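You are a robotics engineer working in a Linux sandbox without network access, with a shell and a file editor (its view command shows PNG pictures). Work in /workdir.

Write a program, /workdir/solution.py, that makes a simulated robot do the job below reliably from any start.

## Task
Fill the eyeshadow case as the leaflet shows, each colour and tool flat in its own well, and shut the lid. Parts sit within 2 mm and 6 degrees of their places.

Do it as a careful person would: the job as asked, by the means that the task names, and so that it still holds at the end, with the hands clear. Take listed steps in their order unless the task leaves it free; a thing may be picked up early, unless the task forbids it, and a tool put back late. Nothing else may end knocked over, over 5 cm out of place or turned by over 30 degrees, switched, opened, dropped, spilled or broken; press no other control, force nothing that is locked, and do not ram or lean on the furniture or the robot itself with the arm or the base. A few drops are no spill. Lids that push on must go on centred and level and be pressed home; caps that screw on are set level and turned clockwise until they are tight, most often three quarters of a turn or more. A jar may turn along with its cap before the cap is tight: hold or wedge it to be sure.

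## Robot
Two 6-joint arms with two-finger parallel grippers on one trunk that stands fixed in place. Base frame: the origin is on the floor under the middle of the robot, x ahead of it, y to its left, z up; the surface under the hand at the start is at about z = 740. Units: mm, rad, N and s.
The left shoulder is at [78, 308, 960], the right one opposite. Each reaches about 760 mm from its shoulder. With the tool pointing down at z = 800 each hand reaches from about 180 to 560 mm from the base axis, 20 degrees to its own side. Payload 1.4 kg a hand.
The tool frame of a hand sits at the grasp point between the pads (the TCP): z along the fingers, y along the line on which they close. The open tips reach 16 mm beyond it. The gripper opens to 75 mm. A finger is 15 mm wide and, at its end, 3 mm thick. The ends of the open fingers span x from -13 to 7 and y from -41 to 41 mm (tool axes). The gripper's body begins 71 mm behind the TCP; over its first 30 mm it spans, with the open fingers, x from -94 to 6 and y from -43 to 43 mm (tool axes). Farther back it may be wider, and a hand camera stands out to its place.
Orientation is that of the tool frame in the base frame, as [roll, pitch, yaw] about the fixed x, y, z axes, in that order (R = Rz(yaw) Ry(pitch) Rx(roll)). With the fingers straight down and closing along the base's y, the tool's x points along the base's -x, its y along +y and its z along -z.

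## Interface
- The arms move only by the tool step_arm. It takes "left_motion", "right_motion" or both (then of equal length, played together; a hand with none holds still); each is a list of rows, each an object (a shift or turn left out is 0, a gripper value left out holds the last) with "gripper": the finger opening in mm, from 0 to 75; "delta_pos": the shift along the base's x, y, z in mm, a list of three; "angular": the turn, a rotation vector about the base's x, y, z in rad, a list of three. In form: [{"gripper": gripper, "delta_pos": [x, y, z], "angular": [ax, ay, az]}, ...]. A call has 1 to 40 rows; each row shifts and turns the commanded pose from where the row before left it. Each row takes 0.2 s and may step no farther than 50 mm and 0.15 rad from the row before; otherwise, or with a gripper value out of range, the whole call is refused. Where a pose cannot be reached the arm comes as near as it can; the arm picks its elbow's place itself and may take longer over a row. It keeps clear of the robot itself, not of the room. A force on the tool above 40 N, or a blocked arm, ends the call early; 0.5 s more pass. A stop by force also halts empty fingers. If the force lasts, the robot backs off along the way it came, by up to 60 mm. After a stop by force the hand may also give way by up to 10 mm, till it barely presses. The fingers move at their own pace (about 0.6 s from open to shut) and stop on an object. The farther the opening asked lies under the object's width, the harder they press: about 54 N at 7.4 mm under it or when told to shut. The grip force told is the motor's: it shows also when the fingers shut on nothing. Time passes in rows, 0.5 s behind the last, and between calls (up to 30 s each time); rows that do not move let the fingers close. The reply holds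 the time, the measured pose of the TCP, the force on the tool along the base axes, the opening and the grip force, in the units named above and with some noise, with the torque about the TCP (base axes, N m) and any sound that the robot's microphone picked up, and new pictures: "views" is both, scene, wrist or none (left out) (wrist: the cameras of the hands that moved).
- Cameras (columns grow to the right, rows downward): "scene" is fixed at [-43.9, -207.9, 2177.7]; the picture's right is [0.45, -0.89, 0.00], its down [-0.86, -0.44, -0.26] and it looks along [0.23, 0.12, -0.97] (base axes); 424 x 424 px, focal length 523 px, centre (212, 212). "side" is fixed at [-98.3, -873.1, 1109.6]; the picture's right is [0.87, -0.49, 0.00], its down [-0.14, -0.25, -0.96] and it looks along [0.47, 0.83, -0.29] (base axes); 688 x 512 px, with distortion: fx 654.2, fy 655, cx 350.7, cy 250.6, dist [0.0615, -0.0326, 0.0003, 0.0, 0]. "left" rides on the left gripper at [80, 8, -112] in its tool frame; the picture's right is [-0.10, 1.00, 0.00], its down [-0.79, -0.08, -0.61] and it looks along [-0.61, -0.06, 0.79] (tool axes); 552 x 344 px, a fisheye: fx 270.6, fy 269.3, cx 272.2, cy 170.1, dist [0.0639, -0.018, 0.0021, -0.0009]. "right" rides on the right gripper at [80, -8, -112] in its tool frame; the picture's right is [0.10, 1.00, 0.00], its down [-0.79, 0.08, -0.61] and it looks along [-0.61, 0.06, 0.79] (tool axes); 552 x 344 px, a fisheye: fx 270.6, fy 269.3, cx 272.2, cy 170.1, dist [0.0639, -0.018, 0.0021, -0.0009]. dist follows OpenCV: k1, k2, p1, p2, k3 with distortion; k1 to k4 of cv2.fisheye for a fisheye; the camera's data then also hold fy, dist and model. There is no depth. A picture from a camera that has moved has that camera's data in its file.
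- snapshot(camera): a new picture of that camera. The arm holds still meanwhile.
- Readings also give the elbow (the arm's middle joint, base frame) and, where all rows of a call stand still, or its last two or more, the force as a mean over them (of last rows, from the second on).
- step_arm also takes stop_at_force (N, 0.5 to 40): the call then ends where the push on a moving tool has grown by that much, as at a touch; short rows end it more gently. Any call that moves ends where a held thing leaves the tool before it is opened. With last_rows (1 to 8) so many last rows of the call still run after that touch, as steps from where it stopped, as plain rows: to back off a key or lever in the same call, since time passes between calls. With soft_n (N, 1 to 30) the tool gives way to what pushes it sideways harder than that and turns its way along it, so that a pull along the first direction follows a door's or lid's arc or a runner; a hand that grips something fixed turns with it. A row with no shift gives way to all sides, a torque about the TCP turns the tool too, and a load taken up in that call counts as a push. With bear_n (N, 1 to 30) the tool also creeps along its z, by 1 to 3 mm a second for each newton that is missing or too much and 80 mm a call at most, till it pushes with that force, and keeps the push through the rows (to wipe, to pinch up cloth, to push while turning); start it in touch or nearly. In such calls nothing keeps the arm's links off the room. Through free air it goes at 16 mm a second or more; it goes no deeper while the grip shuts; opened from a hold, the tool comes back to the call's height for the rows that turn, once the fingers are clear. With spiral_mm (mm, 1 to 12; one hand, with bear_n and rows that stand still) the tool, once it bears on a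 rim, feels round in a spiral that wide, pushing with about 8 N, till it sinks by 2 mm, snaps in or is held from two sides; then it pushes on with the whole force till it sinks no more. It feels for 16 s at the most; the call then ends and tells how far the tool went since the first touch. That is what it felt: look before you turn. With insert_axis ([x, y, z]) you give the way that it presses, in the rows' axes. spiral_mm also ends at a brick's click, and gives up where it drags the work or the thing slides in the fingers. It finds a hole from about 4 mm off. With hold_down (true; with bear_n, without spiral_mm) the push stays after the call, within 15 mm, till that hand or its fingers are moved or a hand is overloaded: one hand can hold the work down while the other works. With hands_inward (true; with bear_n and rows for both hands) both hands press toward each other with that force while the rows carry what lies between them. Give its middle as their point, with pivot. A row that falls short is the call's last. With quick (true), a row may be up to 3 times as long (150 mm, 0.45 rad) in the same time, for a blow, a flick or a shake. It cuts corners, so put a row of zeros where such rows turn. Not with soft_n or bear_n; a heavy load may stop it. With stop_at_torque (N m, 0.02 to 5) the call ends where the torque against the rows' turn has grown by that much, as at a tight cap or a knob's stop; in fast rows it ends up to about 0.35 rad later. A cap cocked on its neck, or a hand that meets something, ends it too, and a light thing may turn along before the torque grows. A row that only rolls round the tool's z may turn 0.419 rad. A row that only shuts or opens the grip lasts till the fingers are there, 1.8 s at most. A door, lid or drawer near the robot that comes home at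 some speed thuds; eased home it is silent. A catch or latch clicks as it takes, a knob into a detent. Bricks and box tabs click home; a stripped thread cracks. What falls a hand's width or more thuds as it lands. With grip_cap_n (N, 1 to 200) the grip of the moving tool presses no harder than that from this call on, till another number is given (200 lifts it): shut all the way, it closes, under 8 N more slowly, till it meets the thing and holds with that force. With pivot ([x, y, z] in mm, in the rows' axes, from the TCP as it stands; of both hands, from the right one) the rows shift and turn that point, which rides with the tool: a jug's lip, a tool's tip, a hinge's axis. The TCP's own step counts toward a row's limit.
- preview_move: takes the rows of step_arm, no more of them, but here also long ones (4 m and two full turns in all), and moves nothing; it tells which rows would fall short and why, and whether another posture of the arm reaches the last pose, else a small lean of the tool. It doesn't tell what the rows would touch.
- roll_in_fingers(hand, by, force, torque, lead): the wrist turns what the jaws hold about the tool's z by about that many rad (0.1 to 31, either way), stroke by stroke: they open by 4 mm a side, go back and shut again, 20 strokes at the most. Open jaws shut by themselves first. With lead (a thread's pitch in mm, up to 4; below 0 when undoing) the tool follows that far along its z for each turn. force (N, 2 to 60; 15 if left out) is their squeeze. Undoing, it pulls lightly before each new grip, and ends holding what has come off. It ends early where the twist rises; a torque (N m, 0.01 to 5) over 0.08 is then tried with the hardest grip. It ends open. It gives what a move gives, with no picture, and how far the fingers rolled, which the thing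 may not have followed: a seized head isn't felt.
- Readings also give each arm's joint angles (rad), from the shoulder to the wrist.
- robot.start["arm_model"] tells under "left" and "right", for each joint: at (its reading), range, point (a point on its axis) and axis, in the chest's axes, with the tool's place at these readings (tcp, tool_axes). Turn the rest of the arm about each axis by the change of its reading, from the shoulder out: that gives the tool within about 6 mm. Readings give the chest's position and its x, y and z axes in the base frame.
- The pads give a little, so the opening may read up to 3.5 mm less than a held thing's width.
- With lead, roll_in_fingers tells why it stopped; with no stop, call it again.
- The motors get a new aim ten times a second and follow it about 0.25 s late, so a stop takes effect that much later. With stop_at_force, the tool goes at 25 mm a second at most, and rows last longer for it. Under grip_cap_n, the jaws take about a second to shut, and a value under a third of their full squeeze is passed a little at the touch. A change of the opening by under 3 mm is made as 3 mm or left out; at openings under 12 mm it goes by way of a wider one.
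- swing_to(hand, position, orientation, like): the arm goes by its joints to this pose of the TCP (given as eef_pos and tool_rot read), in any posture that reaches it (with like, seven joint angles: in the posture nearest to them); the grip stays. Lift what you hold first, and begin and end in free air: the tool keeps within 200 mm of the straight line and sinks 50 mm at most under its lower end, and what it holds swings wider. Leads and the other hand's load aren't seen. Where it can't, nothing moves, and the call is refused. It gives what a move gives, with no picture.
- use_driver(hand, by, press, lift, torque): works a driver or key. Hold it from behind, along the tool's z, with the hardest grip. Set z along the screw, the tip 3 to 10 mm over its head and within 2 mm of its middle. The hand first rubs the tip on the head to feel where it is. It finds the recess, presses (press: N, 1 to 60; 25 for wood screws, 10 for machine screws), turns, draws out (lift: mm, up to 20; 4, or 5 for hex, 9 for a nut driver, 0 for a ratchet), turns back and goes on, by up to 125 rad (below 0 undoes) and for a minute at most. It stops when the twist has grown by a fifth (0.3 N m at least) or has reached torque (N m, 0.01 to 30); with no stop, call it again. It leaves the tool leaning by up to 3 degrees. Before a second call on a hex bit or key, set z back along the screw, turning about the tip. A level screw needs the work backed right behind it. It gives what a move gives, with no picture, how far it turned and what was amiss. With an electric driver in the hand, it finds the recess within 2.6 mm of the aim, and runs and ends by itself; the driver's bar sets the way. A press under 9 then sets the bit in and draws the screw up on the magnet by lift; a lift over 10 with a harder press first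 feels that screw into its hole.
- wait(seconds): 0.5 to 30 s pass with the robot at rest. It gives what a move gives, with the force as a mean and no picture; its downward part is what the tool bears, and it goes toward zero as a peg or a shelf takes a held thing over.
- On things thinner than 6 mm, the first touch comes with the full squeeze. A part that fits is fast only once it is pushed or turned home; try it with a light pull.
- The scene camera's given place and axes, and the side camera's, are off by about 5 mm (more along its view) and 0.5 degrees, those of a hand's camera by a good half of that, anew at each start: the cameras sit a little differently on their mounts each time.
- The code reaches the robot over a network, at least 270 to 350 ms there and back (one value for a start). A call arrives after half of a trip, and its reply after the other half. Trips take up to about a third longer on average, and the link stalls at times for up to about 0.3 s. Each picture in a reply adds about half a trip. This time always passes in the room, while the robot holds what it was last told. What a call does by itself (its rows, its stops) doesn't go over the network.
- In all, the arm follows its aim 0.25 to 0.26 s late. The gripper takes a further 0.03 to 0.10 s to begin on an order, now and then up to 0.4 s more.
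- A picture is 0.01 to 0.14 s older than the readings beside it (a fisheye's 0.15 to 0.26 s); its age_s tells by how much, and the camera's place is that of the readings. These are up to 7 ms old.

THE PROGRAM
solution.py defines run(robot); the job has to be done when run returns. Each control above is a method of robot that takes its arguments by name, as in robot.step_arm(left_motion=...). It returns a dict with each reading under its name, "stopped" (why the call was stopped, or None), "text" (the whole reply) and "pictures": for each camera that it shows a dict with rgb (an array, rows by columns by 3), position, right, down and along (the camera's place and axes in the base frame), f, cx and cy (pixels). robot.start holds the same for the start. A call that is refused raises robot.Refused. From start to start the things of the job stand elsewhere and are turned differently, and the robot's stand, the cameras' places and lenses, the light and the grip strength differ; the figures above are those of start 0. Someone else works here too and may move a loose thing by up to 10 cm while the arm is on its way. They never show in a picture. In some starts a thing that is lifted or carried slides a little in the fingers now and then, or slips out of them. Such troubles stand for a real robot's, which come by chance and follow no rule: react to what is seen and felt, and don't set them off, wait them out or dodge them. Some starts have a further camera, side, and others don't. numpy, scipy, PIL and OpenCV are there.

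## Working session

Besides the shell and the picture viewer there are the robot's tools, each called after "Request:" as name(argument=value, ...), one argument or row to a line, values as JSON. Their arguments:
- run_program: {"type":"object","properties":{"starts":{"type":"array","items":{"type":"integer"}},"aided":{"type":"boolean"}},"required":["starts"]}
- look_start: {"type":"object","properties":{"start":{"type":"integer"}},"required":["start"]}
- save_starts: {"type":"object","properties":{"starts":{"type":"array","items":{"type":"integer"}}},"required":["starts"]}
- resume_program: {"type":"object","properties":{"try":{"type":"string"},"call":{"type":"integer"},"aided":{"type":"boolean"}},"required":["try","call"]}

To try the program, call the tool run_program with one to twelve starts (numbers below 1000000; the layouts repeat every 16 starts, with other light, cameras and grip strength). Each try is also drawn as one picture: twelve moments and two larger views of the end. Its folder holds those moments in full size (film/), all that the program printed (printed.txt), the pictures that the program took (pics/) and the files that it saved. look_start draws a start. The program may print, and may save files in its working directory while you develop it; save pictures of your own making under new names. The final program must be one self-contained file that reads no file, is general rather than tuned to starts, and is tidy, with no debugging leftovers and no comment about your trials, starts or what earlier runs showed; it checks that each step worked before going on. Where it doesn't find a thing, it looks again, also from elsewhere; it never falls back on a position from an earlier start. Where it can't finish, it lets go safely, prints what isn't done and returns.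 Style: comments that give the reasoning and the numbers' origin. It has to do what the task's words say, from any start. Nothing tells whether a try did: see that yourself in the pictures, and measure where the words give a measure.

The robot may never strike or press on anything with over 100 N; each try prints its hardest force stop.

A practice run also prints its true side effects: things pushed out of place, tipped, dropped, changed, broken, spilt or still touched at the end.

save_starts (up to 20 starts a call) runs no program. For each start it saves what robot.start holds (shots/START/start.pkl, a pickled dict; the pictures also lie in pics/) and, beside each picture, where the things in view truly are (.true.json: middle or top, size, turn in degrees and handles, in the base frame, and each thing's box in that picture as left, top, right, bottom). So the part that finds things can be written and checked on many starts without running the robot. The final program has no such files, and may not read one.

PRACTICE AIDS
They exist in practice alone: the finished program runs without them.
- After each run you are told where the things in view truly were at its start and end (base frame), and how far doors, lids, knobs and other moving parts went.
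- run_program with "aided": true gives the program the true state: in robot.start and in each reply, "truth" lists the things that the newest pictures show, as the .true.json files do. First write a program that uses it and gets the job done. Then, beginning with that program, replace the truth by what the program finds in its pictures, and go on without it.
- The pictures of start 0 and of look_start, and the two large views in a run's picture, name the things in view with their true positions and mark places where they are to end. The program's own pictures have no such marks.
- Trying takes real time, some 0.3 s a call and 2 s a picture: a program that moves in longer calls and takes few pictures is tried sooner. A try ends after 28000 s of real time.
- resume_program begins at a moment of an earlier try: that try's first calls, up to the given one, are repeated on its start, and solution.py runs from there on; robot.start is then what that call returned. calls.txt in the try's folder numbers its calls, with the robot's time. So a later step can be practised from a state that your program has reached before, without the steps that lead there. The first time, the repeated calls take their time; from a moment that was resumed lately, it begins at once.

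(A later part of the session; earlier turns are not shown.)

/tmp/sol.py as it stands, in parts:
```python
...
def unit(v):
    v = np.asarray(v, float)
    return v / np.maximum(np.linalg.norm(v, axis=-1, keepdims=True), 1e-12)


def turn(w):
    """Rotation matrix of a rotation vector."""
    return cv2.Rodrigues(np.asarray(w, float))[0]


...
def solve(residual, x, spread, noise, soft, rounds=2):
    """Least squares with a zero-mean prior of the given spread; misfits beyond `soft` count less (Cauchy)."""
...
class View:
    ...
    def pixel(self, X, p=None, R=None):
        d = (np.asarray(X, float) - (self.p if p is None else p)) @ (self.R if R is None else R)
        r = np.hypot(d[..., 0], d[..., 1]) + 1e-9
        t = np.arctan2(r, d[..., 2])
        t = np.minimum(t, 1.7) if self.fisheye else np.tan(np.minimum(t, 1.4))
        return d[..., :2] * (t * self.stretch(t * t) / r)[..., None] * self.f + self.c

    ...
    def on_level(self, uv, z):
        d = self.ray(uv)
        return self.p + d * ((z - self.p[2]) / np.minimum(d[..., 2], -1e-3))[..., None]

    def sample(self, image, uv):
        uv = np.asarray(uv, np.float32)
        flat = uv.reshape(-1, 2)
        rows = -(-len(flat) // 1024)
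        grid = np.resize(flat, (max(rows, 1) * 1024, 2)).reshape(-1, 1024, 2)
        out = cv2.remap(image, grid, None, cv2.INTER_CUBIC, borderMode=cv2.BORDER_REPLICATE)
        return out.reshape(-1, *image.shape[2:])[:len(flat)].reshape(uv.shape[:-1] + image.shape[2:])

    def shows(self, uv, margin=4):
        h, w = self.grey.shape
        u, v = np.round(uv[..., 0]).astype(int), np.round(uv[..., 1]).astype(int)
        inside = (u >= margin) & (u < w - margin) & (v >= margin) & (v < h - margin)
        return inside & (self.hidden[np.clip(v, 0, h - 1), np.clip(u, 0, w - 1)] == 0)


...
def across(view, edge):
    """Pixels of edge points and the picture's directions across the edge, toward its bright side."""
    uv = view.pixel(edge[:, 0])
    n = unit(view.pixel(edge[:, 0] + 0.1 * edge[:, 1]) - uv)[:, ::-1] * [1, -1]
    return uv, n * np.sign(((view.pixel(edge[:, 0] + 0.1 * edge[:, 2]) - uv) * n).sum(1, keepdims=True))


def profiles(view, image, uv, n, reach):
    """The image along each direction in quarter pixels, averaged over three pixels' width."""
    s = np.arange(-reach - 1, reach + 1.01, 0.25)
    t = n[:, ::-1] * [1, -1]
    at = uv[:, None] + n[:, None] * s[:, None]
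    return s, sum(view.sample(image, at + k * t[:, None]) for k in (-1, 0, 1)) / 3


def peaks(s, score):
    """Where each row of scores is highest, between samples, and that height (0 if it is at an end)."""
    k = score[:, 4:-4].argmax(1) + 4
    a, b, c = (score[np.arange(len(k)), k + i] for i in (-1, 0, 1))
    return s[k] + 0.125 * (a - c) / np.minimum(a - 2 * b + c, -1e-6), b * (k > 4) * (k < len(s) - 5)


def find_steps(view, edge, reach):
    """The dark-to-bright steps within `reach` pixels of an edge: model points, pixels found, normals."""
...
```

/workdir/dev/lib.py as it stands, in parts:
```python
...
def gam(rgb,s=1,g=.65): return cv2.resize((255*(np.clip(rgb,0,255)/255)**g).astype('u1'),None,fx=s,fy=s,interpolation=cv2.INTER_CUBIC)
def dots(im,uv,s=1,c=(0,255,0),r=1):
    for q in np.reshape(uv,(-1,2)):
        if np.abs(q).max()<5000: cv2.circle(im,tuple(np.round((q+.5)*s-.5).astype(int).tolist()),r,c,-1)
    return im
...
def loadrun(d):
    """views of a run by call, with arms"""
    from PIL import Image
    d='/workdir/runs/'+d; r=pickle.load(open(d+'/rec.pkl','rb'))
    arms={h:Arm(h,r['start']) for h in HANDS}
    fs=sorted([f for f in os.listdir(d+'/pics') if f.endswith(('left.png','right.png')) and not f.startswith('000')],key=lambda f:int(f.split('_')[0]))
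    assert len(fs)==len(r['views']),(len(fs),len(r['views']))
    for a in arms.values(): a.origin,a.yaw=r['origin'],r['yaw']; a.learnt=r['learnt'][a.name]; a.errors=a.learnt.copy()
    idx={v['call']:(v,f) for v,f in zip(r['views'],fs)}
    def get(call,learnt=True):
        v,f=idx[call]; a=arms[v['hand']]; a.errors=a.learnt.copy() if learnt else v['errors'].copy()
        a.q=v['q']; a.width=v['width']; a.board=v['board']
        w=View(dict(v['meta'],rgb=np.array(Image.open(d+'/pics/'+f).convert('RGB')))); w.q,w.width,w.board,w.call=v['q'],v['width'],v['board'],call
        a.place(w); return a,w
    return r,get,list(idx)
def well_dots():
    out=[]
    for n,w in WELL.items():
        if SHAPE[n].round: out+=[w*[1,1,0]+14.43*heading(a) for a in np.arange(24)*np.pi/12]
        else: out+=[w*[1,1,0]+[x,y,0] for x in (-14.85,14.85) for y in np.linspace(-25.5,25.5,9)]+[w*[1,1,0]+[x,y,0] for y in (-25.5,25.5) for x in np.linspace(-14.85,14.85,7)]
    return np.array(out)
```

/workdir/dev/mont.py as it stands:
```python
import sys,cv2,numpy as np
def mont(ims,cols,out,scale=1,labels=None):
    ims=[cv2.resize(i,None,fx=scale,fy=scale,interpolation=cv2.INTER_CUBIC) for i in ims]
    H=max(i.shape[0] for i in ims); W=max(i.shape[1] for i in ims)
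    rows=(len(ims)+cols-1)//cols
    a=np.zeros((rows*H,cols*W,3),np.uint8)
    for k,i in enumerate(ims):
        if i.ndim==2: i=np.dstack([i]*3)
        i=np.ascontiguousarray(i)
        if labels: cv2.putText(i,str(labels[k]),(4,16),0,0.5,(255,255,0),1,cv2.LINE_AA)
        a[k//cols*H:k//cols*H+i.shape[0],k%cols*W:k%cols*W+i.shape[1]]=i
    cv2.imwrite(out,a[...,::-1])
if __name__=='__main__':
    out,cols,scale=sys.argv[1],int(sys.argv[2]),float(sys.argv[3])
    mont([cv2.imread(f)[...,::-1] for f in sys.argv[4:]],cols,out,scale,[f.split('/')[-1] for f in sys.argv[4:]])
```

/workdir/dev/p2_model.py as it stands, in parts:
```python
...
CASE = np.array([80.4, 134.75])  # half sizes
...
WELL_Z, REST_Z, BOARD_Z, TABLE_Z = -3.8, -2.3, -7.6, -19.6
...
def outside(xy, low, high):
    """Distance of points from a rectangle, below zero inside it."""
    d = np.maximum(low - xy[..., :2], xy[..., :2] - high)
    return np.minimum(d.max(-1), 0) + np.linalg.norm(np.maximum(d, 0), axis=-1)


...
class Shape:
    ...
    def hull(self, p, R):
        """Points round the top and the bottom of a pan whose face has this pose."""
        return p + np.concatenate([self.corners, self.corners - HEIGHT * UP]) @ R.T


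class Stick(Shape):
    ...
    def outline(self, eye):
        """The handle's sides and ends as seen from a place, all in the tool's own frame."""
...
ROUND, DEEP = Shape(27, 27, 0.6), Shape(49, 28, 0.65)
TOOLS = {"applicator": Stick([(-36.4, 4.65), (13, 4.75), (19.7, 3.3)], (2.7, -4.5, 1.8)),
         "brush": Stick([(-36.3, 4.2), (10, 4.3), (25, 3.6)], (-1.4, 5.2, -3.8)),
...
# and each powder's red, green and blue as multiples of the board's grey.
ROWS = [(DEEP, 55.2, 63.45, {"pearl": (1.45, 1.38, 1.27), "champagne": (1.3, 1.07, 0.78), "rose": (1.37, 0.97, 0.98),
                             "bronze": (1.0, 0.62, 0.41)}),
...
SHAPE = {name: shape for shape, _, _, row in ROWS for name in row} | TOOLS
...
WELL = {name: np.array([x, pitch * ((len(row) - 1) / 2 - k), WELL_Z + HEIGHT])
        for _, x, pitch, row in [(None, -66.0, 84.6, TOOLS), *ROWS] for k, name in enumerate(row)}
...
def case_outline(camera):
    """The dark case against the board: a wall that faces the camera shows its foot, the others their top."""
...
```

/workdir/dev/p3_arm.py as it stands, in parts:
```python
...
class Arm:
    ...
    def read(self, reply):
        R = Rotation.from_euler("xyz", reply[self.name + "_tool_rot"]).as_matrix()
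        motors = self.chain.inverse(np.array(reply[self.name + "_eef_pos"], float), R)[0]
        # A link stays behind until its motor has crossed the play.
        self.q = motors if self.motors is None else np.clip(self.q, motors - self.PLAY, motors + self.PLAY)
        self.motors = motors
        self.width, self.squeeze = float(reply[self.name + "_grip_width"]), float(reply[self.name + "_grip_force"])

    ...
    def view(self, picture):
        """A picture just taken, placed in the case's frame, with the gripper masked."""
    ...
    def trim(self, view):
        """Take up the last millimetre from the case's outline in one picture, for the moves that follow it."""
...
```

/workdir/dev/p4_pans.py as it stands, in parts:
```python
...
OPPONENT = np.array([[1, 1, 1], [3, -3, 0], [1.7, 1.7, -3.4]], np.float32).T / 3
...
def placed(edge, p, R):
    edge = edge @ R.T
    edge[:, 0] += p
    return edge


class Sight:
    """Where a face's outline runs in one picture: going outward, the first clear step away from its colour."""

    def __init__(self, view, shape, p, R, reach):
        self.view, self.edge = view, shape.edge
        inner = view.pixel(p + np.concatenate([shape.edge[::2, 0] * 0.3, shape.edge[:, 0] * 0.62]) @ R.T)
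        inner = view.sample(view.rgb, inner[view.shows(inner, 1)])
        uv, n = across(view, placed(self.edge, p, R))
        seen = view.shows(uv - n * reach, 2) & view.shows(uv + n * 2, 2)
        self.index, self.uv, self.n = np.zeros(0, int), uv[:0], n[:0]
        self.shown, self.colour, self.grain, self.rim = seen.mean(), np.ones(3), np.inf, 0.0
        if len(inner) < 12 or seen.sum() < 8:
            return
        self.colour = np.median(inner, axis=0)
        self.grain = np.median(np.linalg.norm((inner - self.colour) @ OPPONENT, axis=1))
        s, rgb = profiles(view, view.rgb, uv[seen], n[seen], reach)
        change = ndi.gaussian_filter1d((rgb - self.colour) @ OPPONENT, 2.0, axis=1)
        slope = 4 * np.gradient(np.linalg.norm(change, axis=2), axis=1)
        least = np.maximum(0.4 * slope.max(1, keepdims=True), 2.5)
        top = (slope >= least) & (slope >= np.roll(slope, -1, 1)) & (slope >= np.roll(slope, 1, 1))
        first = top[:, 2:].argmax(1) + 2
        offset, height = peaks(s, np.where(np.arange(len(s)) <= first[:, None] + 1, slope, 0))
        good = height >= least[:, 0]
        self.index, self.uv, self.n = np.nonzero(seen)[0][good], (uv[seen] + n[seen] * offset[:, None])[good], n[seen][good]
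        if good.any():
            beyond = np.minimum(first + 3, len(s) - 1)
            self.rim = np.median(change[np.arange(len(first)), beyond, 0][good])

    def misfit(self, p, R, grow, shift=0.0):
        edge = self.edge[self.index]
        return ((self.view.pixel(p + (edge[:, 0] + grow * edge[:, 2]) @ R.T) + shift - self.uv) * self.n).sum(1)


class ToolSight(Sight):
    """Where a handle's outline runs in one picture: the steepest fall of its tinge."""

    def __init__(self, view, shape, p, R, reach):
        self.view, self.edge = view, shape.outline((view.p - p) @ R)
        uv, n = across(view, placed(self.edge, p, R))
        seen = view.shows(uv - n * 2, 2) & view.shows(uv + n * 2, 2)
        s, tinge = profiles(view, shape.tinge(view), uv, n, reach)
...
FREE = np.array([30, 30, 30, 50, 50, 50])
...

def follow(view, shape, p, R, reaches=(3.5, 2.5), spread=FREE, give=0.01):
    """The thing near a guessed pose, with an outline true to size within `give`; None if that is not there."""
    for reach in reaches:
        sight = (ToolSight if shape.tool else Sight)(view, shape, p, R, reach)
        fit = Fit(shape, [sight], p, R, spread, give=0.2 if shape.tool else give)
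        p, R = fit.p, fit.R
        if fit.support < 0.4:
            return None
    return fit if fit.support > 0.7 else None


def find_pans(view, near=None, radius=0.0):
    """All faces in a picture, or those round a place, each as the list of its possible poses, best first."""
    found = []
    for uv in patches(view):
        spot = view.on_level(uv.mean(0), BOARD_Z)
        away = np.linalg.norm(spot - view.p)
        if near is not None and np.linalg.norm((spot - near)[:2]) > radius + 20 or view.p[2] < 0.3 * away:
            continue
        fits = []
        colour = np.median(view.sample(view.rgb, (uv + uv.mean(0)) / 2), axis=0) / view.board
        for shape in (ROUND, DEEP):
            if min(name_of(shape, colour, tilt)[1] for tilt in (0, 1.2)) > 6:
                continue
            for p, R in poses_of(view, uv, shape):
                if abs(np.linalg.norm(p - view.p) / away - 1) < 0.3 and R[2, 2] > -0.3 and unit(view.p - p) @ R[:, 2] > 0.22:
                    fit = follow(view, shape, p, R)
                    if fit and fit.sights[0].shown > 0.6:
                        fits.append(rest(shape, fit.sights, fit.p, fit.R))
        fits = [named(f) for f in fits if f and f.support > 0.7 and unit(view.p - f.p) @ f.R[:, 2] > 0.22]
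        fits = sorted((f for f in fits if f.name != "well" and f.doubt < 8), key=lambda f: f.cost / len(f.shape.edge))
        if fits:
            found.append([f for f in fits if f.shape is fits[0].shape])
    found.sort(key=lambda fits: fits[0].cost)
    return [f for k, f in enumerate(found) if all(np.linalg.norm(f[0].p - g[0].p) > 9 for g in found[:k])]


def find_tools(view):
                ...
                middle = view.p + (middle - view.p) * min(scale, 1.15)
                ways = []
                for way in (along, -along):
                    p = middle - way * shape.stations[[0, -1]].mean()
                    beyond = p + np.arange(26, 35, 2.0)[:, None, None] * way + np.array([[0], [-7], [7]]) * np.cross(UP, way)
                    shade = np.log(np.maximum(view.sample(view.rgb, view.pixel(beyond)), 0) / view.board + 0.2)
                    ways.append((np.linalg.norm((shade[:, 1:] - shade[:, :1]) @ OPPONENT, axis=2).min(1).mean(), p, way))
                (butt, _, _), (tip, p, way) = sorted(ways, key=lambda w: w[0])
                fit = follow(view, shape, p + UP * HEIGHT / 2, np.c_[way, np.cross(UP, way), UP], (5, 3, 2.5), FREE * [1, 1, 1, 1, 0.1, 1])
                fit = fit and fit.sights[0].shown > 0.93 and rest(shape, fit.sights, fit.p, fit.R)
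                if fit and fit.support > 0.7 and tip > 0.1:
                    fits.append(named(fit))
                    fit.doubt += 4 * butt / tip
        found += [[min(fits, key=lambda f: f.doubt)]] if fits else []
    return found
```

```bash
cd /workdir
python3 - <<'E'
s=open('/workdir/dev/lib.py').read()
s=s.replace("""    assert len(fs)==len(r['views']),(len(fs),len(r['views']))
""","""    if len(fs)!=len(r['views']):
        import json
        keep=[]; k=0
        for v in r['views']:
            while np.abs(np.array(json.load(open(d+'/pics/'+fs[k][:-3]+'json'))['position'])-v['meta']['position']).max()>1e-3: k+=1
            keep.append(fs[k]); k+=1
        fs=keep
""")
open('/workdir/dev/lib.py','w').write(s)
E
cat > dev/t_wells.py <<'E'
from lib import *
import re
ims=[]
for run in ('010_start12','010_start0','010_start6'):
    r,get,calls=loadrun(run); cnt={}
    for l in open(f'/workdir/runs/{run}/log.txt'):
        w=l.split()
        if len(w)>3 and w[2]=='sits?' and int(w[0]) in calls:
            n=w[3]; cnt[n]=cnt.get(n,0)+1
            if cnt[n]>1 or n not in ('pearl','champagne','rose','white','black','applicator','brush','grey','brown'): continue
            a,v=get(int(w[0]),False); a.trim(v)
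            c=v.pixel(WELL[n]).round().astype(int); H=(45,70)
            pad=cv2.copyMakeBorder(v.rgb,100,100,100,100,0)[c[1]+100-H[0]:c[1]+100+H[0],c[0]+100-H[1]:c[0]+100+H[1]]
            im=gam(pad,2.5); cv2.putText(im,f'{run[9:]} {w[0]} {n}',(2,12),0,.45,(0,255,0)); ims.append(im)
print(len(ims))
while len(ims)%4: ims.append(ims[0]*0)
cv2.imwrite('/workdir/v/wells.png',np.vstack([np.hstack(ims[k:k+4]) for k in range(0,len(ims),4)])[...,::-1])
E
cd dev && python3 t_wells.py
```

```text
20
```

View /workdir/v/wells.png

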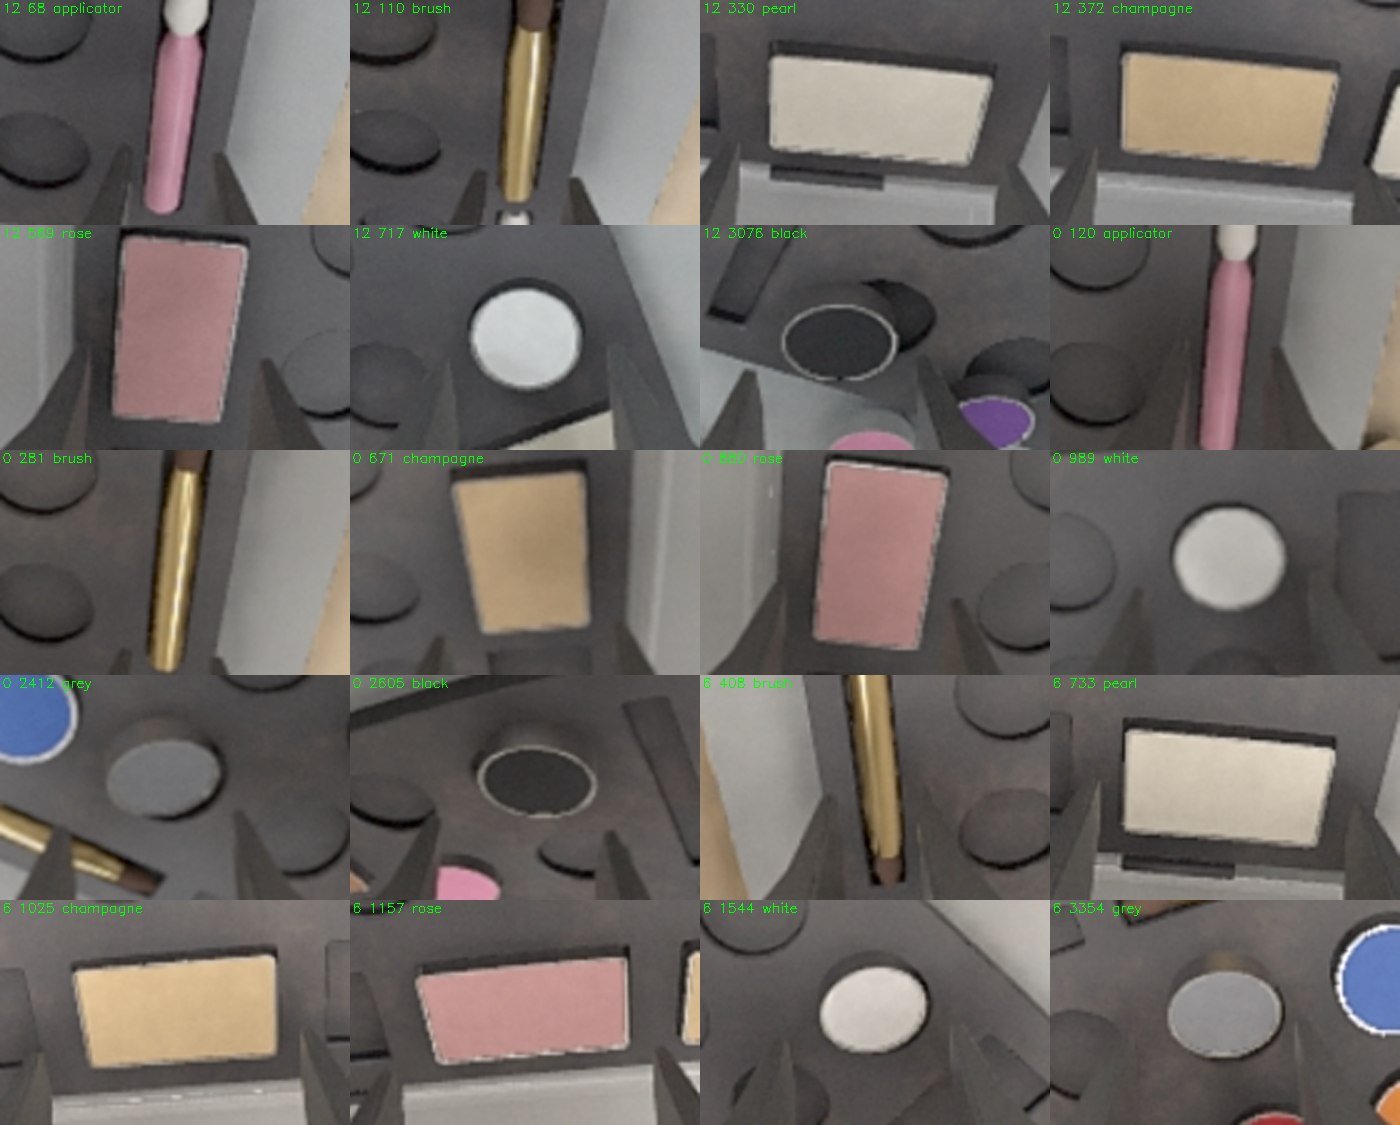

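```bash
cd /workdir/dev && cp -r /workdir/dev /workdir/dev_010 && python3 - <<'E'
s=open('p4_pans.py').read()
a=s.index('class Sight:'); b=s.index('FREE = ')
new='''class Sight:
    """Where a face's outline runs in one picture: going outward, the first clear step away from its colour.

    Blur moves that step inward by some 0.2 mm, more or less so with colour and lens: `grow` is this likely error.
    """
    grow = -0.2

    def __init__(self, view, shape, p, R, reach):
        self.view, self.edge = view, shape.edge
        inner = view.pixel(p + np.concatenate([shape.edge[::2, 0] * 0.3, shape.edge[:, 0] * 0.62]) @ R.T)
        inner = view.sample(view.rgb, inner[view.shows(inner, 1)])
        uv, n = across(view, placed(self.edge, p, R))
        seen = view.shows(uv - n * reach, 2) & view.shows(uv + n * 2, 2)
        self.index, self.uv, self.n = np.zeros(0, int), uv[:0], n[:0]
        self.shown, self.colour, self.rim = seen.mean(), np.ones(3), 0.0
        if len(inner) < 12 or seen.sum() < 8:
            return
        self.colour = np.median(inner, axis=0)
        s, rgb = profiles(view, view.rgb, uv[seen], n[seen], reach)
        change = ndi.gaussian_filter1d((rgb - self.colour) @ OPPONENT, 2.0, axis=1)
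        offset, good = self.steps(s, change)
        self.index, self.uv, self.n = np.nonzero(seen)[0][good], (uv[seen] + n[seen] * offset[:, None])[good], n[seen][good]
        if good.any():
            self.rim = np.median(np.where(np.abs(s - offset[:, None]) < 1.2, change[..., 0], -np.inf).max(1)[good])

    def steps(self, s, change):
        slope = 4 * np.gradient(np.linalg.norm(change, axis=2), axis=1)
        least = np.maximum(0.4 * slope.max(1, keepdims=True), 2.5)
        top = (slope >= least) & (slope >= np.roll(slope, -1, 1)) & (slope >= np.roll(slope, 1, 1))
        first = top[:, 2:].argmax(1) + 2
        offset, height = peaks(s, np.where(np.arange(len(s)) <= first[:, None] + 1, slope, 0))
        return offset, height >= least[:, 0]

    def misfit(self, p, R, grow, shift=0.0):
        edge = self.edge[self.index]
        return ((self.view.pixel(p + (edge[:, 0] + grow * edge[:, 2]) @ R.T) + shift - self.uv) * self.n).sum(1)


class RimSight(Sight):
    """Against the dark case, the outer edge of the bright rim is the plainer one: the steepest fall in brightness."""
    grow = 0.6

    def steps(self, s, change):
        offset, fall = peaks(s, -4 * np.gradient(change[..., 0], axis=1))
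        return offset, fall > 4


class ToolSight(Sight):
    """Where a handle's outline runs in one picture: the steepest fall of its tinge."""
    grow = 0.0

    def __init__(self, view, shape, p, R, reach):
        self.view, self.edge = view, shape.outline((view.p - p) @ R)
        uv, n = across(view, placed(self.edge, p, R))
        seen = view.shows(uv - n * 2, 2) & view.shows(uv + n * 2, 2)
        s, tinge = profiles(view, shape.tinge(view), uv, n, reach)
        offset, fall = peaks(s, -4 * ndi.gaussian_filter1d(tinge, 2.5, axis=1, order=1))
        good = seen & (fall > 0.05)
        self.index, self.uv, self.n, self.shown = np.nonzero(good)[0], (uv + n * offset[:, None])[good], n[good], seen.mean()


class Fit:
    """The pose of a face that best explains some sights, held near (p, R) within `spread` (mm and 0.01 rad).

    Each outline may be too large or small by `give` mm, and each earlier picture shifted by `sway` pixels.
    """

    def __init__(self, shape, sights, p, R, spread, floor=None, give=0.3, sway=1.2):
        count = len(sights)

        def pose(x):
            return p + x[:3], R @ turn(0.01 * x[3:6])

        def misfit(x):
            at, axes = pose(x)
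            shifts = np.r_[x[6 + count:], 0, 0].reshape(-1, 2)
            out = [s.misfit(at, axes, s.grow + grow, shift) for s, grow, shift in zip(sights, x[6:], shifts)]
            if floor is not None:
                out.append(np.full(25, 0.2 * (shape.hull(at, axes)[:, 2].min() - floor)))
            return np.concatenate(out)

        spread = np.r_[spread, np.full(count, give), np.full(2 * count - 2, sway)]
        if shape.tool:
            spread[3] = 0.01  # a turn about its own axis does not show
        x = solve(misfit, np.zeros(len(spread)), spread, 0.7, 0.5, rounds=3)
        self.shape, self.sights, (self.p, self.R), self.grow = shape, sights, pose(x), sights[-1].grow + x[5 + count]
        r = misfit(x)
        found = sum(len(s.index) for s in sights)
        shown = sum(s.shown * len(s.edge) for s in sights)
        self.support = (np.abs(r[:found]) < (1.2 if shape.tool else 0.7)).sum() / max(shown, 1)
        self.cost = 0.5 * np.log1p((r / 0.5) ** 2).sum() + 0.8 * (shown - found) + ((x / spread) ** 2).sum()
        self.tilt = np.arccos(np.clip(self.R[2, 2], -1, 1))


'''
s=s[:a]+new+s[b:]
a=s.index('def follow('); b=s.index('def find_pans')
s=s[:a]+'''def follow(view, shape, p, R, reaches=(3.5, 2.5), spread=FREE, give=0.4, floor=None):
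    """The thing near a guessed pose, by whichever kind of outline is the cleaner; None if it is not there."""
    fits = []
    dark = outside(view.on_level(view.pixel(p), 0.0), -CASE, CASE) < 10
    for kind in (ToolSight,) if shape.tool else (Sight, RimSight) if dark else (Sight,):
        at, axes = p, R
        for reach in reaches:
            fit = Fit(shape, [kind(view, shape, at, axes, reach)], p, R, spread, floor, give)
            at, axes = fit.p, fit.R
            if fit.support < 0.4:
                break
        fits += [fit] * int(fit.support > 0.7)
    return min(fits, key=lambda fit: fit.cost, default=None)


'''+s[b:]
s=s.replace("fit = follow(view, shape, p, R)\n","fit = follow(view, shape, p, R, give=0.01)\n")
s=s.replace("FREE * [1, 1, 1, 1, 0.1, 1])","FREE * [1, 1, 1, 1, 0.1, 1], 0.2)")
open('p4_pans.py','w').write(s)
E
cat > t_sit.py <<'E'
from lib import *
import collections
run=sys.argv[1]; r,get,calls=loadrun(run); done={}
for l in open(f'/workdir/runs/{run}/log.txt'):
    w=l.split()
    if len(w)>3 and w[2] in('DONE','FAILED'): done[w[3]]=(int(w[0]),w[2])
D=collections.defaultdict(list)
for c in calls[::int(sys.argv[2])]:
    a,v=get(c); 
    if np.linalg.norm(v.on_level(v.c,0)[:2])>190 or v.p[2]>230: continue
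    a.trim(v)
    for n,(c0,st) in done.items():
        if c<=c0: continue
        sh,seat=SHAPE[n],WELL[n]; d=unit(v.p-seat)
        if np.linalg.norm(v.p-seat)>215 or d[2]<.55 or not v.shows(v.pixel(seat),15): continue
        f=follow(v,sh,seat,turn([0,0,-np.pi/2]),(5,3,2.5),np.array([3,3,3,10,10,4]),0.4,WELL_Z)
        if f is None or f.sights[0].shown<.75: D[n].append([np.nan]*9); continue
        D[n].append([*(f.p-seat),*np.degrees(f.R[:2,2]),np.degrees(f.R[0,0]),f.grow,f.support,isinstance(f.sights[0],RimSight)])
for n,x in D.items():
    x=np.array(x,float); ok=~np.isnan(x[:,0]); t=[t for k,t in r['truth'].items() if n in k.split()]
    if ok.sum()>2: print(n,done[n][1],t and (t[0]['centre'][2],t[0]['tilt']),f'{ok.sum()}/{len(x)}','med',np.median(x[ok],0),'sd',1.48*np.median(np.abs(x[ok,:7]-np.median(x[ok,:7],0)),0),'p95',np.percentile(np.abs(x[ok,3:5]-np.median(x[ok,3:5],0)),95,axis=0))
E
(time python3 t_sit.py 010_start12 5) 2>&1 | head -30
```

```text
brush DONE [] 16/31 med [ 0.62  1.3   0.52 -0.   -0.63 -0.75  0.08  0.98  0.  ] sd [0.6  0.7  0.52 0.01 1.31 0.98 0.18] p95 [0.09 7.11]
pearl DONE (760.0, 0) 13/18 med [-0.05 -0.09  0.36  0.69  0.28  0.22  0.65  0.96  1.  ] sd [0.22 0.35 0.16 0.53 0.68 0.35 0.08] p95 [0.73 0.86]
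champagne DONE (760.0, 0) 16/24 med [-0.34 -0.23  0.42 -0.16 -0.04 -0.65  0.75  0.98  1.  ] sd [0.14 0.4  0.19 0.59 0.88 0.35 0.12] p95 [1.57 1.89]
rose FAILED (760.0, 0) 12/22 med [-0.3  -0.23  0.44 -0.66 -0.05 -0.49  0.85  1.    1.  ] sd [0.2  0.95 0.04 0.64 0.51 0.22 0.09] p95 [1.55 0.9 ]
applicator DONE [] 9/19 med [ 0.05 -0.05  0.35 -0.   -0.54 -0.32  0.54  1.    0.  ] sd [0.11 0.36 0.09 0.   0.16 0.32 0.14] p95 [0.04 5.52]
white DONE (760.0, 0) 10/16 med [-0.39 -0.7   0.21  0.94  0.35  0.01  0.68  0.98  1.  ] sd [0.34 0.43 0.07 1.5  1.2  0.01 0.16] p95 [1.31 1.69]
yellow DONE (760.0, 0) 9/21 med [ 0.25  0.15  0.24  0.24 -0.35 -0.    0.76  1.    1.  ] sd [0.45 0.12 0.14 1.07 0.91 0.   0.12] p95 [1.4  1.45]
bronze DONE (760.0, 0) 5/12 med [-0.34  0.19  0.34  0.18  0.26 -0.7   0.83  1.    1.  ] sd [0.19 0.08 0.07 1.3  0.41 0.22 0.29] p95 [0.99 0.38]
orange FAILED (760.0, 0) 7/22 med [-3.56  1.79  3.27 13.26 -8.81 -1.09  0.77  1.    1.  ] sd [0.33 0.45 0.38 2.23 1.03 0.22 0.18] p95 [10.45  7.43]

real	0m8.881s
user	0m8.734s
sys	0m0.145s
```

```bash
cd /workdir/dev && (python3 t_sit.py 010_start0 3 & python3 t_sit.py 010_start6 4 > /tmp/o6; wait; cat /tmp/o6) 2>&1 | cut -c1-200
```

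```text
applicator FAILED [] 39/43 med [ 0.07  1.04  0.69  0.   -1.12  0.24  0.46  1.    0.  ] sd [0.36 1.22 0.62 0.   1.24 0.42 0.11] p95 [0.17 6.82]
pearl FAILED (756.0, 0) 5/21 med [-3.75 -1.64  0.38 -1.02  1.08 -0.39 -0.19  0.79  0.  ] sd [0.92 1.13 1.14 0.85 0.97 0.38 0.1 ] p95 [0.86 1.68]
brush DONE [] 33/37 med [-0.04  0.43  0.6  -0.   -0.99 -0.36  0.26  0.98  0.  ] sd [0.33 0.57 1.28 0.01 2.09 0.56 0.09] p95 [0.14 6.62]
champagne FAILED (760.0, 0) 14/15 med [ 0.13 -1.    0.31 -0.29 -0.15  0.21  0.81  1.    1.  ] sd [0.2  0.58 0.08 0.72 0.35 0.19 0.14] p95 [0.91 0.58]
rose DONE (760.0, 0) 11/16 med [-0.37 -0.99  0.35 -0.07 -0.4  -0.01  0.88  1.    1.  ] sd [0.18 0.48 0.05 0.6  0.18 0.13 0.03] p95 [1.83 0.65]
white DONE (760.0, 0) 16/19 med [ 0.16  0.31  0.27  0.53 -0.15 -0.    0.57  0.98  1.  ] sd [0.38 0.84 0.19 0.53 0.4  0.   0.27] p95 [1.68 1.51]
yellow DONE (760.0, 0) 13/16 med [ 0.37 -0.66  0.19  0.27 -0.    0.    0.88  1.    1.  ] sd [0.27 0.6  0.09 0.37 0.47 0.   0.09] p95 [1.19 0.77]
bronze DONE (760.0, 0) 4/9 med [-0.27 -0.43  0.58 -0.77 -0.48  0.48  0.88  1.    1.  ] sd [0.22 0.13 0.11 0.28 0.56 0.19 0.04] p95 [0.88 1.39]
orange DONE (760.0, 0) 16/21 med [ 0.2  -0.18  0.18  0.33 -0.31 -0.    0.29  1.    0.5 ] sd [0.16 0.45 0.06 0.6  0.55 0.   0.87] p95 [0.75 0.67]
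red FAILED (756.0, 0) 7/23 med [-3.68 -2.14  0.31  1.18  0.63 -0.   -0.18  0.81  0.  ] sd [1.19 4.02 0.51 0.58 1.52 0.01 0.02] p95 [3.76 5.81]
pink FAILED (760.0, 0) 17/17 med [-0.27 -0.39  0.18  0.46 -0.08 -0.    0.77  0.98  1.  ] sd [0.31 0.32 0.08 0.4  0.71 0.   0.04] p95 [8.28 4.83]
green FAILED (756.0, 0) 3/15 med [-2.35 -2.73  0.76  3.44  2.6   0.08  0.08  0.79  0.  ] sd [0.31 1.97 0.2  0.2  2.16 0.01 0.06] p95 [3.86 1.76]
teal FAILED (756.0, 0) 3/10 med [-2.32 -1.21  0.76  2.84  2.01  0.   -0.19  0.94  0.  ] sd [0.16 0.28 0.04 2.14 0.62 0.09 0.17] p95 [6.03 1.84]
blue FAILED (760.0, 0) 5/5 med [ 0.34 -0.6   0.13  0.32 -0.1   0.   -0.34  1.    0.  ] sd [0.06 0.89 0.13 0.69 0.65 0.   0.09] p95 [1.96 4.19]
brush DONE [] 25/40 med [ 2.63 -0.53  0.68  0.01 -0.78  1.04  0.09  0.98  0.  ] sd [0.65 1.26 0.63 0.01 1.29 0.93 0.14] p95 [0.05 5.8 ]
pearl FAILED (756.0, 0) 5/20 med [ 0.55 -2.21  0.23  0.85  0.72  0.68 -0.6   0.82  0.  ] sd [1.28 1.16 0.73 1.52 1.45 0.5  0.3 ] p95 [4.22 3.61]
champagne DONE (760.0, 0) 17/36 med [ 0.92  0.12  0.26  0.17 -0.09  0.64  0.74  1.    1.  ] sd [1.69 1.4  0.06 0.65 0.29 0.48 0.09] p95 [1.89 1.33]
rose FAILED (760.0, 0) 16/35 med [ 2.25  0.49  0.37  0.53 -0.13  1.1   0.74  1.    1.  ] sd [2.11 1.04 0.19 0.48 0.42 0.43 0.13] p95 [0.8  0.57]
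white FAILED (756.0, 0) 10/22 med [-0.7  -1.98  1.02  4.73  0.19  0.   -0.22  0.95  0.  ] sd [3.04 2.69 0.32 1.27 1.49 0.05 0.06] p95 [3.47 2.22]
bronze FAILED (765.0, 0) 4/22 med [-4.75  4.52  2.33 14.84  0.83 -0.63 -0.33  0.75  0.  ] sd [1.04 0.43 0.2  1.1  0.39 0.38 0.11] p95 [0.85 1.02]
yellow FAILED (763.0, 10) 12/21 med [ 0.01  0.51  2.43 10.47 -4.61 -0.41 -0.    0.98  0.  ] sd [1.24 0.55 0.16 0.74 1.21 0.14 0.47] p95 [1.17 2.99]
orange FAILED (760.0, 0) 15/19 med [ 2.85 -0.52  0.27  0.9  -0.04 -0.   -0.16  1.    0.  ] sd [1.46 1.26 0.2  0.85 0.43 0.   0.39] p95 [1.07 0.78]
red FAILED (760.0, 0) 11/22 med [ 2.56 -1.39  0.41  1.61  0.22  0.   -0.17  1.    0.  ] sd [1.3  0.28 0.2  0.84 0.66 0.01 0.36] p95 [9.1  3.44]
green FAILED (745.0, 0) 4/12 med [-1.89 -4.    0.73  3.23  1.32  0.07 -0.13  0.88  0.5 ] sd [0.94 2.22 0.32 1.71 1.94 0.08 0.12] p95 [4.33 3.58]
pink FAILED (756.0, 0) 8/11 med [-0.5  -0.03  0.91  3.64 -1.7  -0.06 -0.27  0.83  0.  ] sd [3.   1.38 0.11 0.46 1.   0.04 0.08] p95 [1.34 2.09]
teal FAILED (745.0, 0) 5/8 med [-1.97 -3.62  0.75  3.32  1.74  0.05 -0.14  0.83  0.  ] sd [1.98 0.36 0.35 0.79 0.63 0.03 0.09] p95 [1.74 2.3 ]
purple FAILED (756.0, 0) 3/4 med [-2.33  0.56  0.79  4.2  -1.37 -0.05 -0.32  0.83  0.  ] sd [0.29 0.57 0.14 1.04 1.89 0.05 0.02] p95 [0.73 1.33]
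blue FAILED (762.0, 8) 8/12 med [ 2.95 -1.65  1.72 -8.04  0.97 -0.06 -0.17  0.99  0.  ] sd [0.28 0.18 0.12 0.86 0.58 0.06 0.06] p95 [2.22 0.98]
```

```bash
cd /workdir/dev && cat > t_trim.py <<'E'
from lib import *
run=sys.argv[1]; r,get,calls=loadrun(run); ims=[]
print({h:e.round(1) for h,e in r['learnt'].items()})
for c in calls:
    if c<int(sys.argv[2]): continue
    a,v=get(c)
    if np.linalg.norm(v.on_level(v.c,0)[:2])>150 or v.p[2]>230: continue
    out=[]
    for k in range(2):
        if k: a.trim(v)
        f=follow(v,DEEP,WELL['rose'],turn([0,0,-np.pi/2]),(7,3,2.5),np.array([3,3,3,10,10,4]),0.4,WELL_Z) if v.shows(v.pixel(WELL['rose']),25) else None
        out.append(f and (f.p-WELL['rose'])[:2])
    if out[1] is None: continue
    print(c,a.name,v.p.round(),out,(a.errors-a.learnt)[:9])
    if abs(out[1][0])>2.2 and len(ims)<4 and (not ims or c>last+60):
        last=c; im=gam(v.rgb,1.3); dots(im,v.pixel(case_outline(v.p)[:,0]),1.3,(255,0,0)); dots(im,find_steps(v,case_outline(v.p),2.5)[1],1.3); dots(im,v.pixel(well_dots()),1.3,(0,255,255),0); cv2.putText(im,str(c),(2,12),0,.45,(0,255,0)); ims.append(im)
    if len(ims)==4: break
cv2.imwrite('/workdir/v/trim.png',np.vstack([np.hstack(ims[:2]),np.hstack(ims[2:])])[...,::-1])
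E
python3 t_trim.py 010_start6 1400 | cut -c1-170 | awk 'NR%3==1' | head -24
```

```text
{'left': array([-0.4,  3.7,  0.9,  0.2, -0.3,  0.7,  0.1,  3.9,  2.6, -0.2, -0.3, -0.4, -1.2,  0.4, -0.7, -0.2, -0.1, -0.1]), 'right': array([-20.8,   5.3,  -1.2,  -0. , 
1531 left [ 75. 343. 121.] [array([5.76, 1.58]), array([0.96, 1.8 ])] [ 2.92 -0.24 -0.3   0.11  0.03  0.15  0.2  -0.17 -0.27]
1583 left [-55.  89. 157.] [array([5.35, 1.53]), array([0.95, 3.33])] [ 1.51  0.37  0.62  0.11  0.17  0.17  0.18  0.01 -0.24]
1626 left [-27. 245.  85.] [array([4.39, 4.02]), array([0.01, 1.93])] [ 3.37  0.01 -0.47  0.23 -0.04  0.09  0.06 -0.41 -0.39]
1658 left [-33. 231. 127.] [array([5.45, 2.16]), array([1.88, 3.11])] [ 2.17  0.18  0.23  0.06  0.04  0.1   0.08 -0.18 -0.13]
1707 left [-65.  79. 153.] [array([ 5.1 , -0.04]), array([0.79, 1.49])] [ 2.29 -0.16  0.43  0.11  0.12  0.14  0.14 -0.06 -0.24]
1773 left [-60.  70. 155.] [array([5.2, 0.5]), array([0.78, 1.32])] [ 2.41  0.47  0.53  0.1   0.14  0.14  0.13 -0.09 -0.21]
1811 left [-58.  71. 155.] [array([4.59, 0.03]), array([0.45, 1.12])] [ 2.11  0.35  0.54  0.1   0.14  0.13  0.12 -0.04 -0.21]
1833 left [-80.  87. 154.] [array([5.09, 1.92]), array([0.96, 2.  ])] [ 2.85  0.41  0.08  0.05  0.04  0.09  0.11 -0.21 -0.09]
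```

```bash
cd /workdir/dev && cat > t_casemove.py <<'E'
from lib import *
for run in sys.argv[1:]:
    r,get,calls=loadrun(run); rows=[]
    for c in calls[::3]:
        a,v=get(c)
        if np.linalg.norm(v.on_level(v.c,0)[:2])>130 or v.p[2]>230: continue
        x=np.zeros(3)
        for reach in (16,8,3):
            e=placed(case_outline(v.p),np.r_[x[:2],0],turn([0,0,.01*x[2]])); X,uv,n=find_steps(v,e,reach); X=(X-np.r_[x[:2],0])@turn([0,0,.01*x[2]])
            x=solve(lambda d:((v.pixel(X@turn([0,0,.01*d[2]]).T+np.r_[d[:2],0])-uv)*n).sum(1),x,np.array([5,5,3.]),1.,1.,1)
        rows.append((c,a.side,*x))
    rows=np.array(rows); print(run)
    for lo in range(0,int(rows[-1,0]),250):
        print('  ',lo,*[(len(q),np.median(q[:,2:],0).round(1).tolist()) if len(q) else None for s in (1,-1) for q in [rows[(rows[:,0]>=lo)&(rows[:,0]<lo+250)&(rows[:,1]==s)]]])
E
python3 t_casemove.py 010_start6 & python3 t_casemove.py 010_start12 010_start0 >/tmp/o; wait; cat /tmp/o
```

```text
010_start6
   0 (2, [0.0, -0.0, 0.0]) (4, [0.3, 2.0, -0.2])
   250 None (4, [1.2, 0.9, -0.8])
   500 None (1, [2.8, 3.4, -1.0])
   750 None (5, [1.6, 0.9, 0.0])
   1000 (2, [1.0, -0.8, 1.2]) (6, [1.0, 2.9, 0.8])
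   1250 None (7, [6.4, 3.0, 2.4])
   1500 (13, [5.4, -0.4, 1.7]) None
   1750 (9, [5.6, -0.2, 1.4]) (3, [6.3, 1.4, 1.5])
   2000 (2, [7.3, -1.3, 1.1]) (15, [6.1, 1.2, 1.5])
   2250 (1, [2.9, -1.2, -1.2]) (12, [5.0, 0.1, 1.7])
   2500 (1, [6.2, -2.4, 1.9]) None
   2750 (10, [5.2, -0.4, 2.1]) None
   3000 (3, [5.7, -2.1, 2.2]) (10, [6.4, -0.6, 2.3])
   3250 (2, [5.9, -1.5, 2.9]) (13, [6.3, -0.9, 2.5])
   3500 (2, [6.8, -2.4, 3.0]) (3, [6.0, -1.5, 2.5])
010_start12
   0 (2, [-0.2, -0.2, 0.1]) (3, [0.0, 0.1, 0.0])
   250 (2, [-0.2, -0.6, -0.4]) (4, [0.2, 2.3, 0.3])
   500 (3, [-0.1, -0.6, -0.2]) (7, [0.4, 1.0, -0.2])
   750 (8, [-0.2, 0.3, -0.1]) (7, [0.3, 1.5, -0.0])
   1000 (1, [-1.0, 1.7, 1.6]) (13, [-0.3, 2.3, 0.1])
   1250 (1, [3.8, -0.9, 1.0]) (9, [-1.2, 9.1, -1.6])
   1500 None (5, [-3.2, -5.0, -3.1])
   1750 (7, [-3.7, -1.2, -2.5]) (1, [-2.2, 9.6, -2.7])
   2000 (6, [-2.9, 9.4, -2.7]) (1, [-4.1, 0.1, -2.5])
   2250 (7, [-3.7, 8.9, -2.5]) None
   2500 (3, [-4.0, 8.3, -2.9]) (2, [-3.5, 10.1, -2.5])
   2750 (2, [-2.5, 7.6, -2.5]) None
   3000 None (2, [-2.3, 5.6, -1.7])
010_start0
   0 (2, [-0.1, -0.1, -0.1]) (6, [0.2, 0.5, -0.2])
   250 None (9, [0.3, 0.6, -0.4])
   500 (2, [-1.1, -2.0, -1.8]) (2, [2.3, 1.6, -0.4])
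   750 (1, [0.8, -0.4, -0.2]) (9, [0.7, 2.7, -0.3])
   1000 (2, [-0.7, -1.4, -0.4]) (5, [1.1, 0.5, -0.3])
   1250 (1, [-0.1, 0.1, -0.3]) (1, [0.4, 1.1, 0.1])
   1500 (3, [0.6, 0.6, -0.2]) (6, [-0.0, 0.5, 0.1])
   1750 (5, [0.8, 0.1, -0.2]) (6, [1.6, 2.3, 1.4])
   2000 (1, [0.3, -1.3, 0.4]) (8, [0.4, 0.6, 0.4])
   2250 (1, [-1.1, -2.0, 0.8]) (5, [0.2, 0.4, 0.4])
   2500 None (2, [-0.2, 0.2, 0.4])
```

```bash
cd /workdir/dev
grep -n -A28 "def lid_pose" e_mix.py | cut -c1-220; grep -h TEXT ../runs/010_start*/log.txt | sed -E 's/.*row [0-9]+: ([^;]*);.*/\1/' | cut -c1-100 | sort | uniq -c; ls
```

```text
35:def lid_pose(arm,phi,rho,a,b,lagroll):
36-    e=np.array([-np.cos(phi),0,np.sin(phi)]); n=np.array([np.sin(phi),0,np.cos(phi)])
37-    z=unit([a,-arm.side,-b]); ph=np.pi/2+(phi-np.pi/2)*lagroll
38-    m=np.array([np.sin(ph),0,np.cos(ph)]); y=unit(m-(m@z)*z)
39-    R=axes_from(y,z)
40-    if axes_from(unit(np.array([1.,0,0])-z[0]*z),z)[2,0]>0: R=axes_from(-y,z)
41-    return HINGE+rho*e+[0,arm.side*(CASE[1]-4),0],R
42-def e_lid(robot):
43-    j=Job(robot); station_only(j,[0]); arm,eye=j.arms
44-    # the right camera watches from the side
45-    R=tool_axes(1.0,0.55); q=eye.nearest(np.array([0,-230,110.]),R); j.send(eye,eye.paced([q],40))
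46-    j.room.lid_open=False
47-    rho=110
48-    P=[lid_pose(arm,rad(f),rho,.35+.2*f/150,.95-.55*f/150,.75) for f in range(150,-1,-10)]
49-    LOG([round(arm.effort(*p),1) for p in P])
50-    p,R=P[0]
51-    j.room.lid_open=True
52-    j.travel(arm,p-R[:,2]*45,R,50,look=True)
53-    j.glide(arm,p,R,look=True)
54-    for k in range(3,14,2):
55-        qs=[arm.nearest(*x) for x in P[max(k-3,1):k+1][-3 if k==3 else -2:]]
56-        j.send(arm,arm.paced(qs,15),still=1,look=True); LOG(150-10*k,arm.pose()[0]-P[k][0],_S['leftF'])
57-        j.snap(eye)
58-    p,R=arm.pose()
59-    j.glide(arm,p+[0,45,-3],R,speed=4,look=True); j.snap(eye)
60-    j.room.lid_open=False
61-    j.look_at(arm,np.array([-70,60,5.]),170)
62-    j.look_at(arm,np.array([-20,130,5.]),170)
63-def experiment(robot):
      1 1665 4297 TEXT (stopped in row 4 (left hand): the held thing left the tool; the commanded pose is no
      1 2204 5634 TEXT (stopped in row 1 (right hand): the held thing left the tool; the commanded pose is n
      1 2245 5738 TEXT (stopped in row 10 (right hand): the held thing left the tool; the commanded pose is 
      1 3510 8918 TEXT (stopped in row 5 (right hand): the held thing left the tool; the commanded pose is n
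      2 joint 4 at its end (1 is at the shoulder)
      1 the arm can't take that pose from this posture
      5 the arm would meet the other arm
     92 the arm would meet the robot's body
ba.pkl
build.py
cal.pkl
cam.py
caseba.py
devtail.py
e_drift.py
e_mix.py
e_spiral.py
e_step.py
ex3.py
ex4.py
exh.py
exhead.py
fba.py
fing.py
kfit.py
kin.py
lib.py
mine.py
mine2.py
mine3.py
mkviews.py
mont.py
p1_core.py
p2_model.py
p3_arm.py
p4_pans.py
p5_room.py
p6_move.py
p7_plan.py
p8_job.py
prof.py
rows.pkl
t_cal.py
t_cal2.py
t_casemove.py
t_joint.py
t_pan.py
t_plan.py
t_rows.py
t_sit.py
t_tmp.py
t_tmp2.py
t_tool.py
t_trim.py
t_wells.py
views.pkl
```

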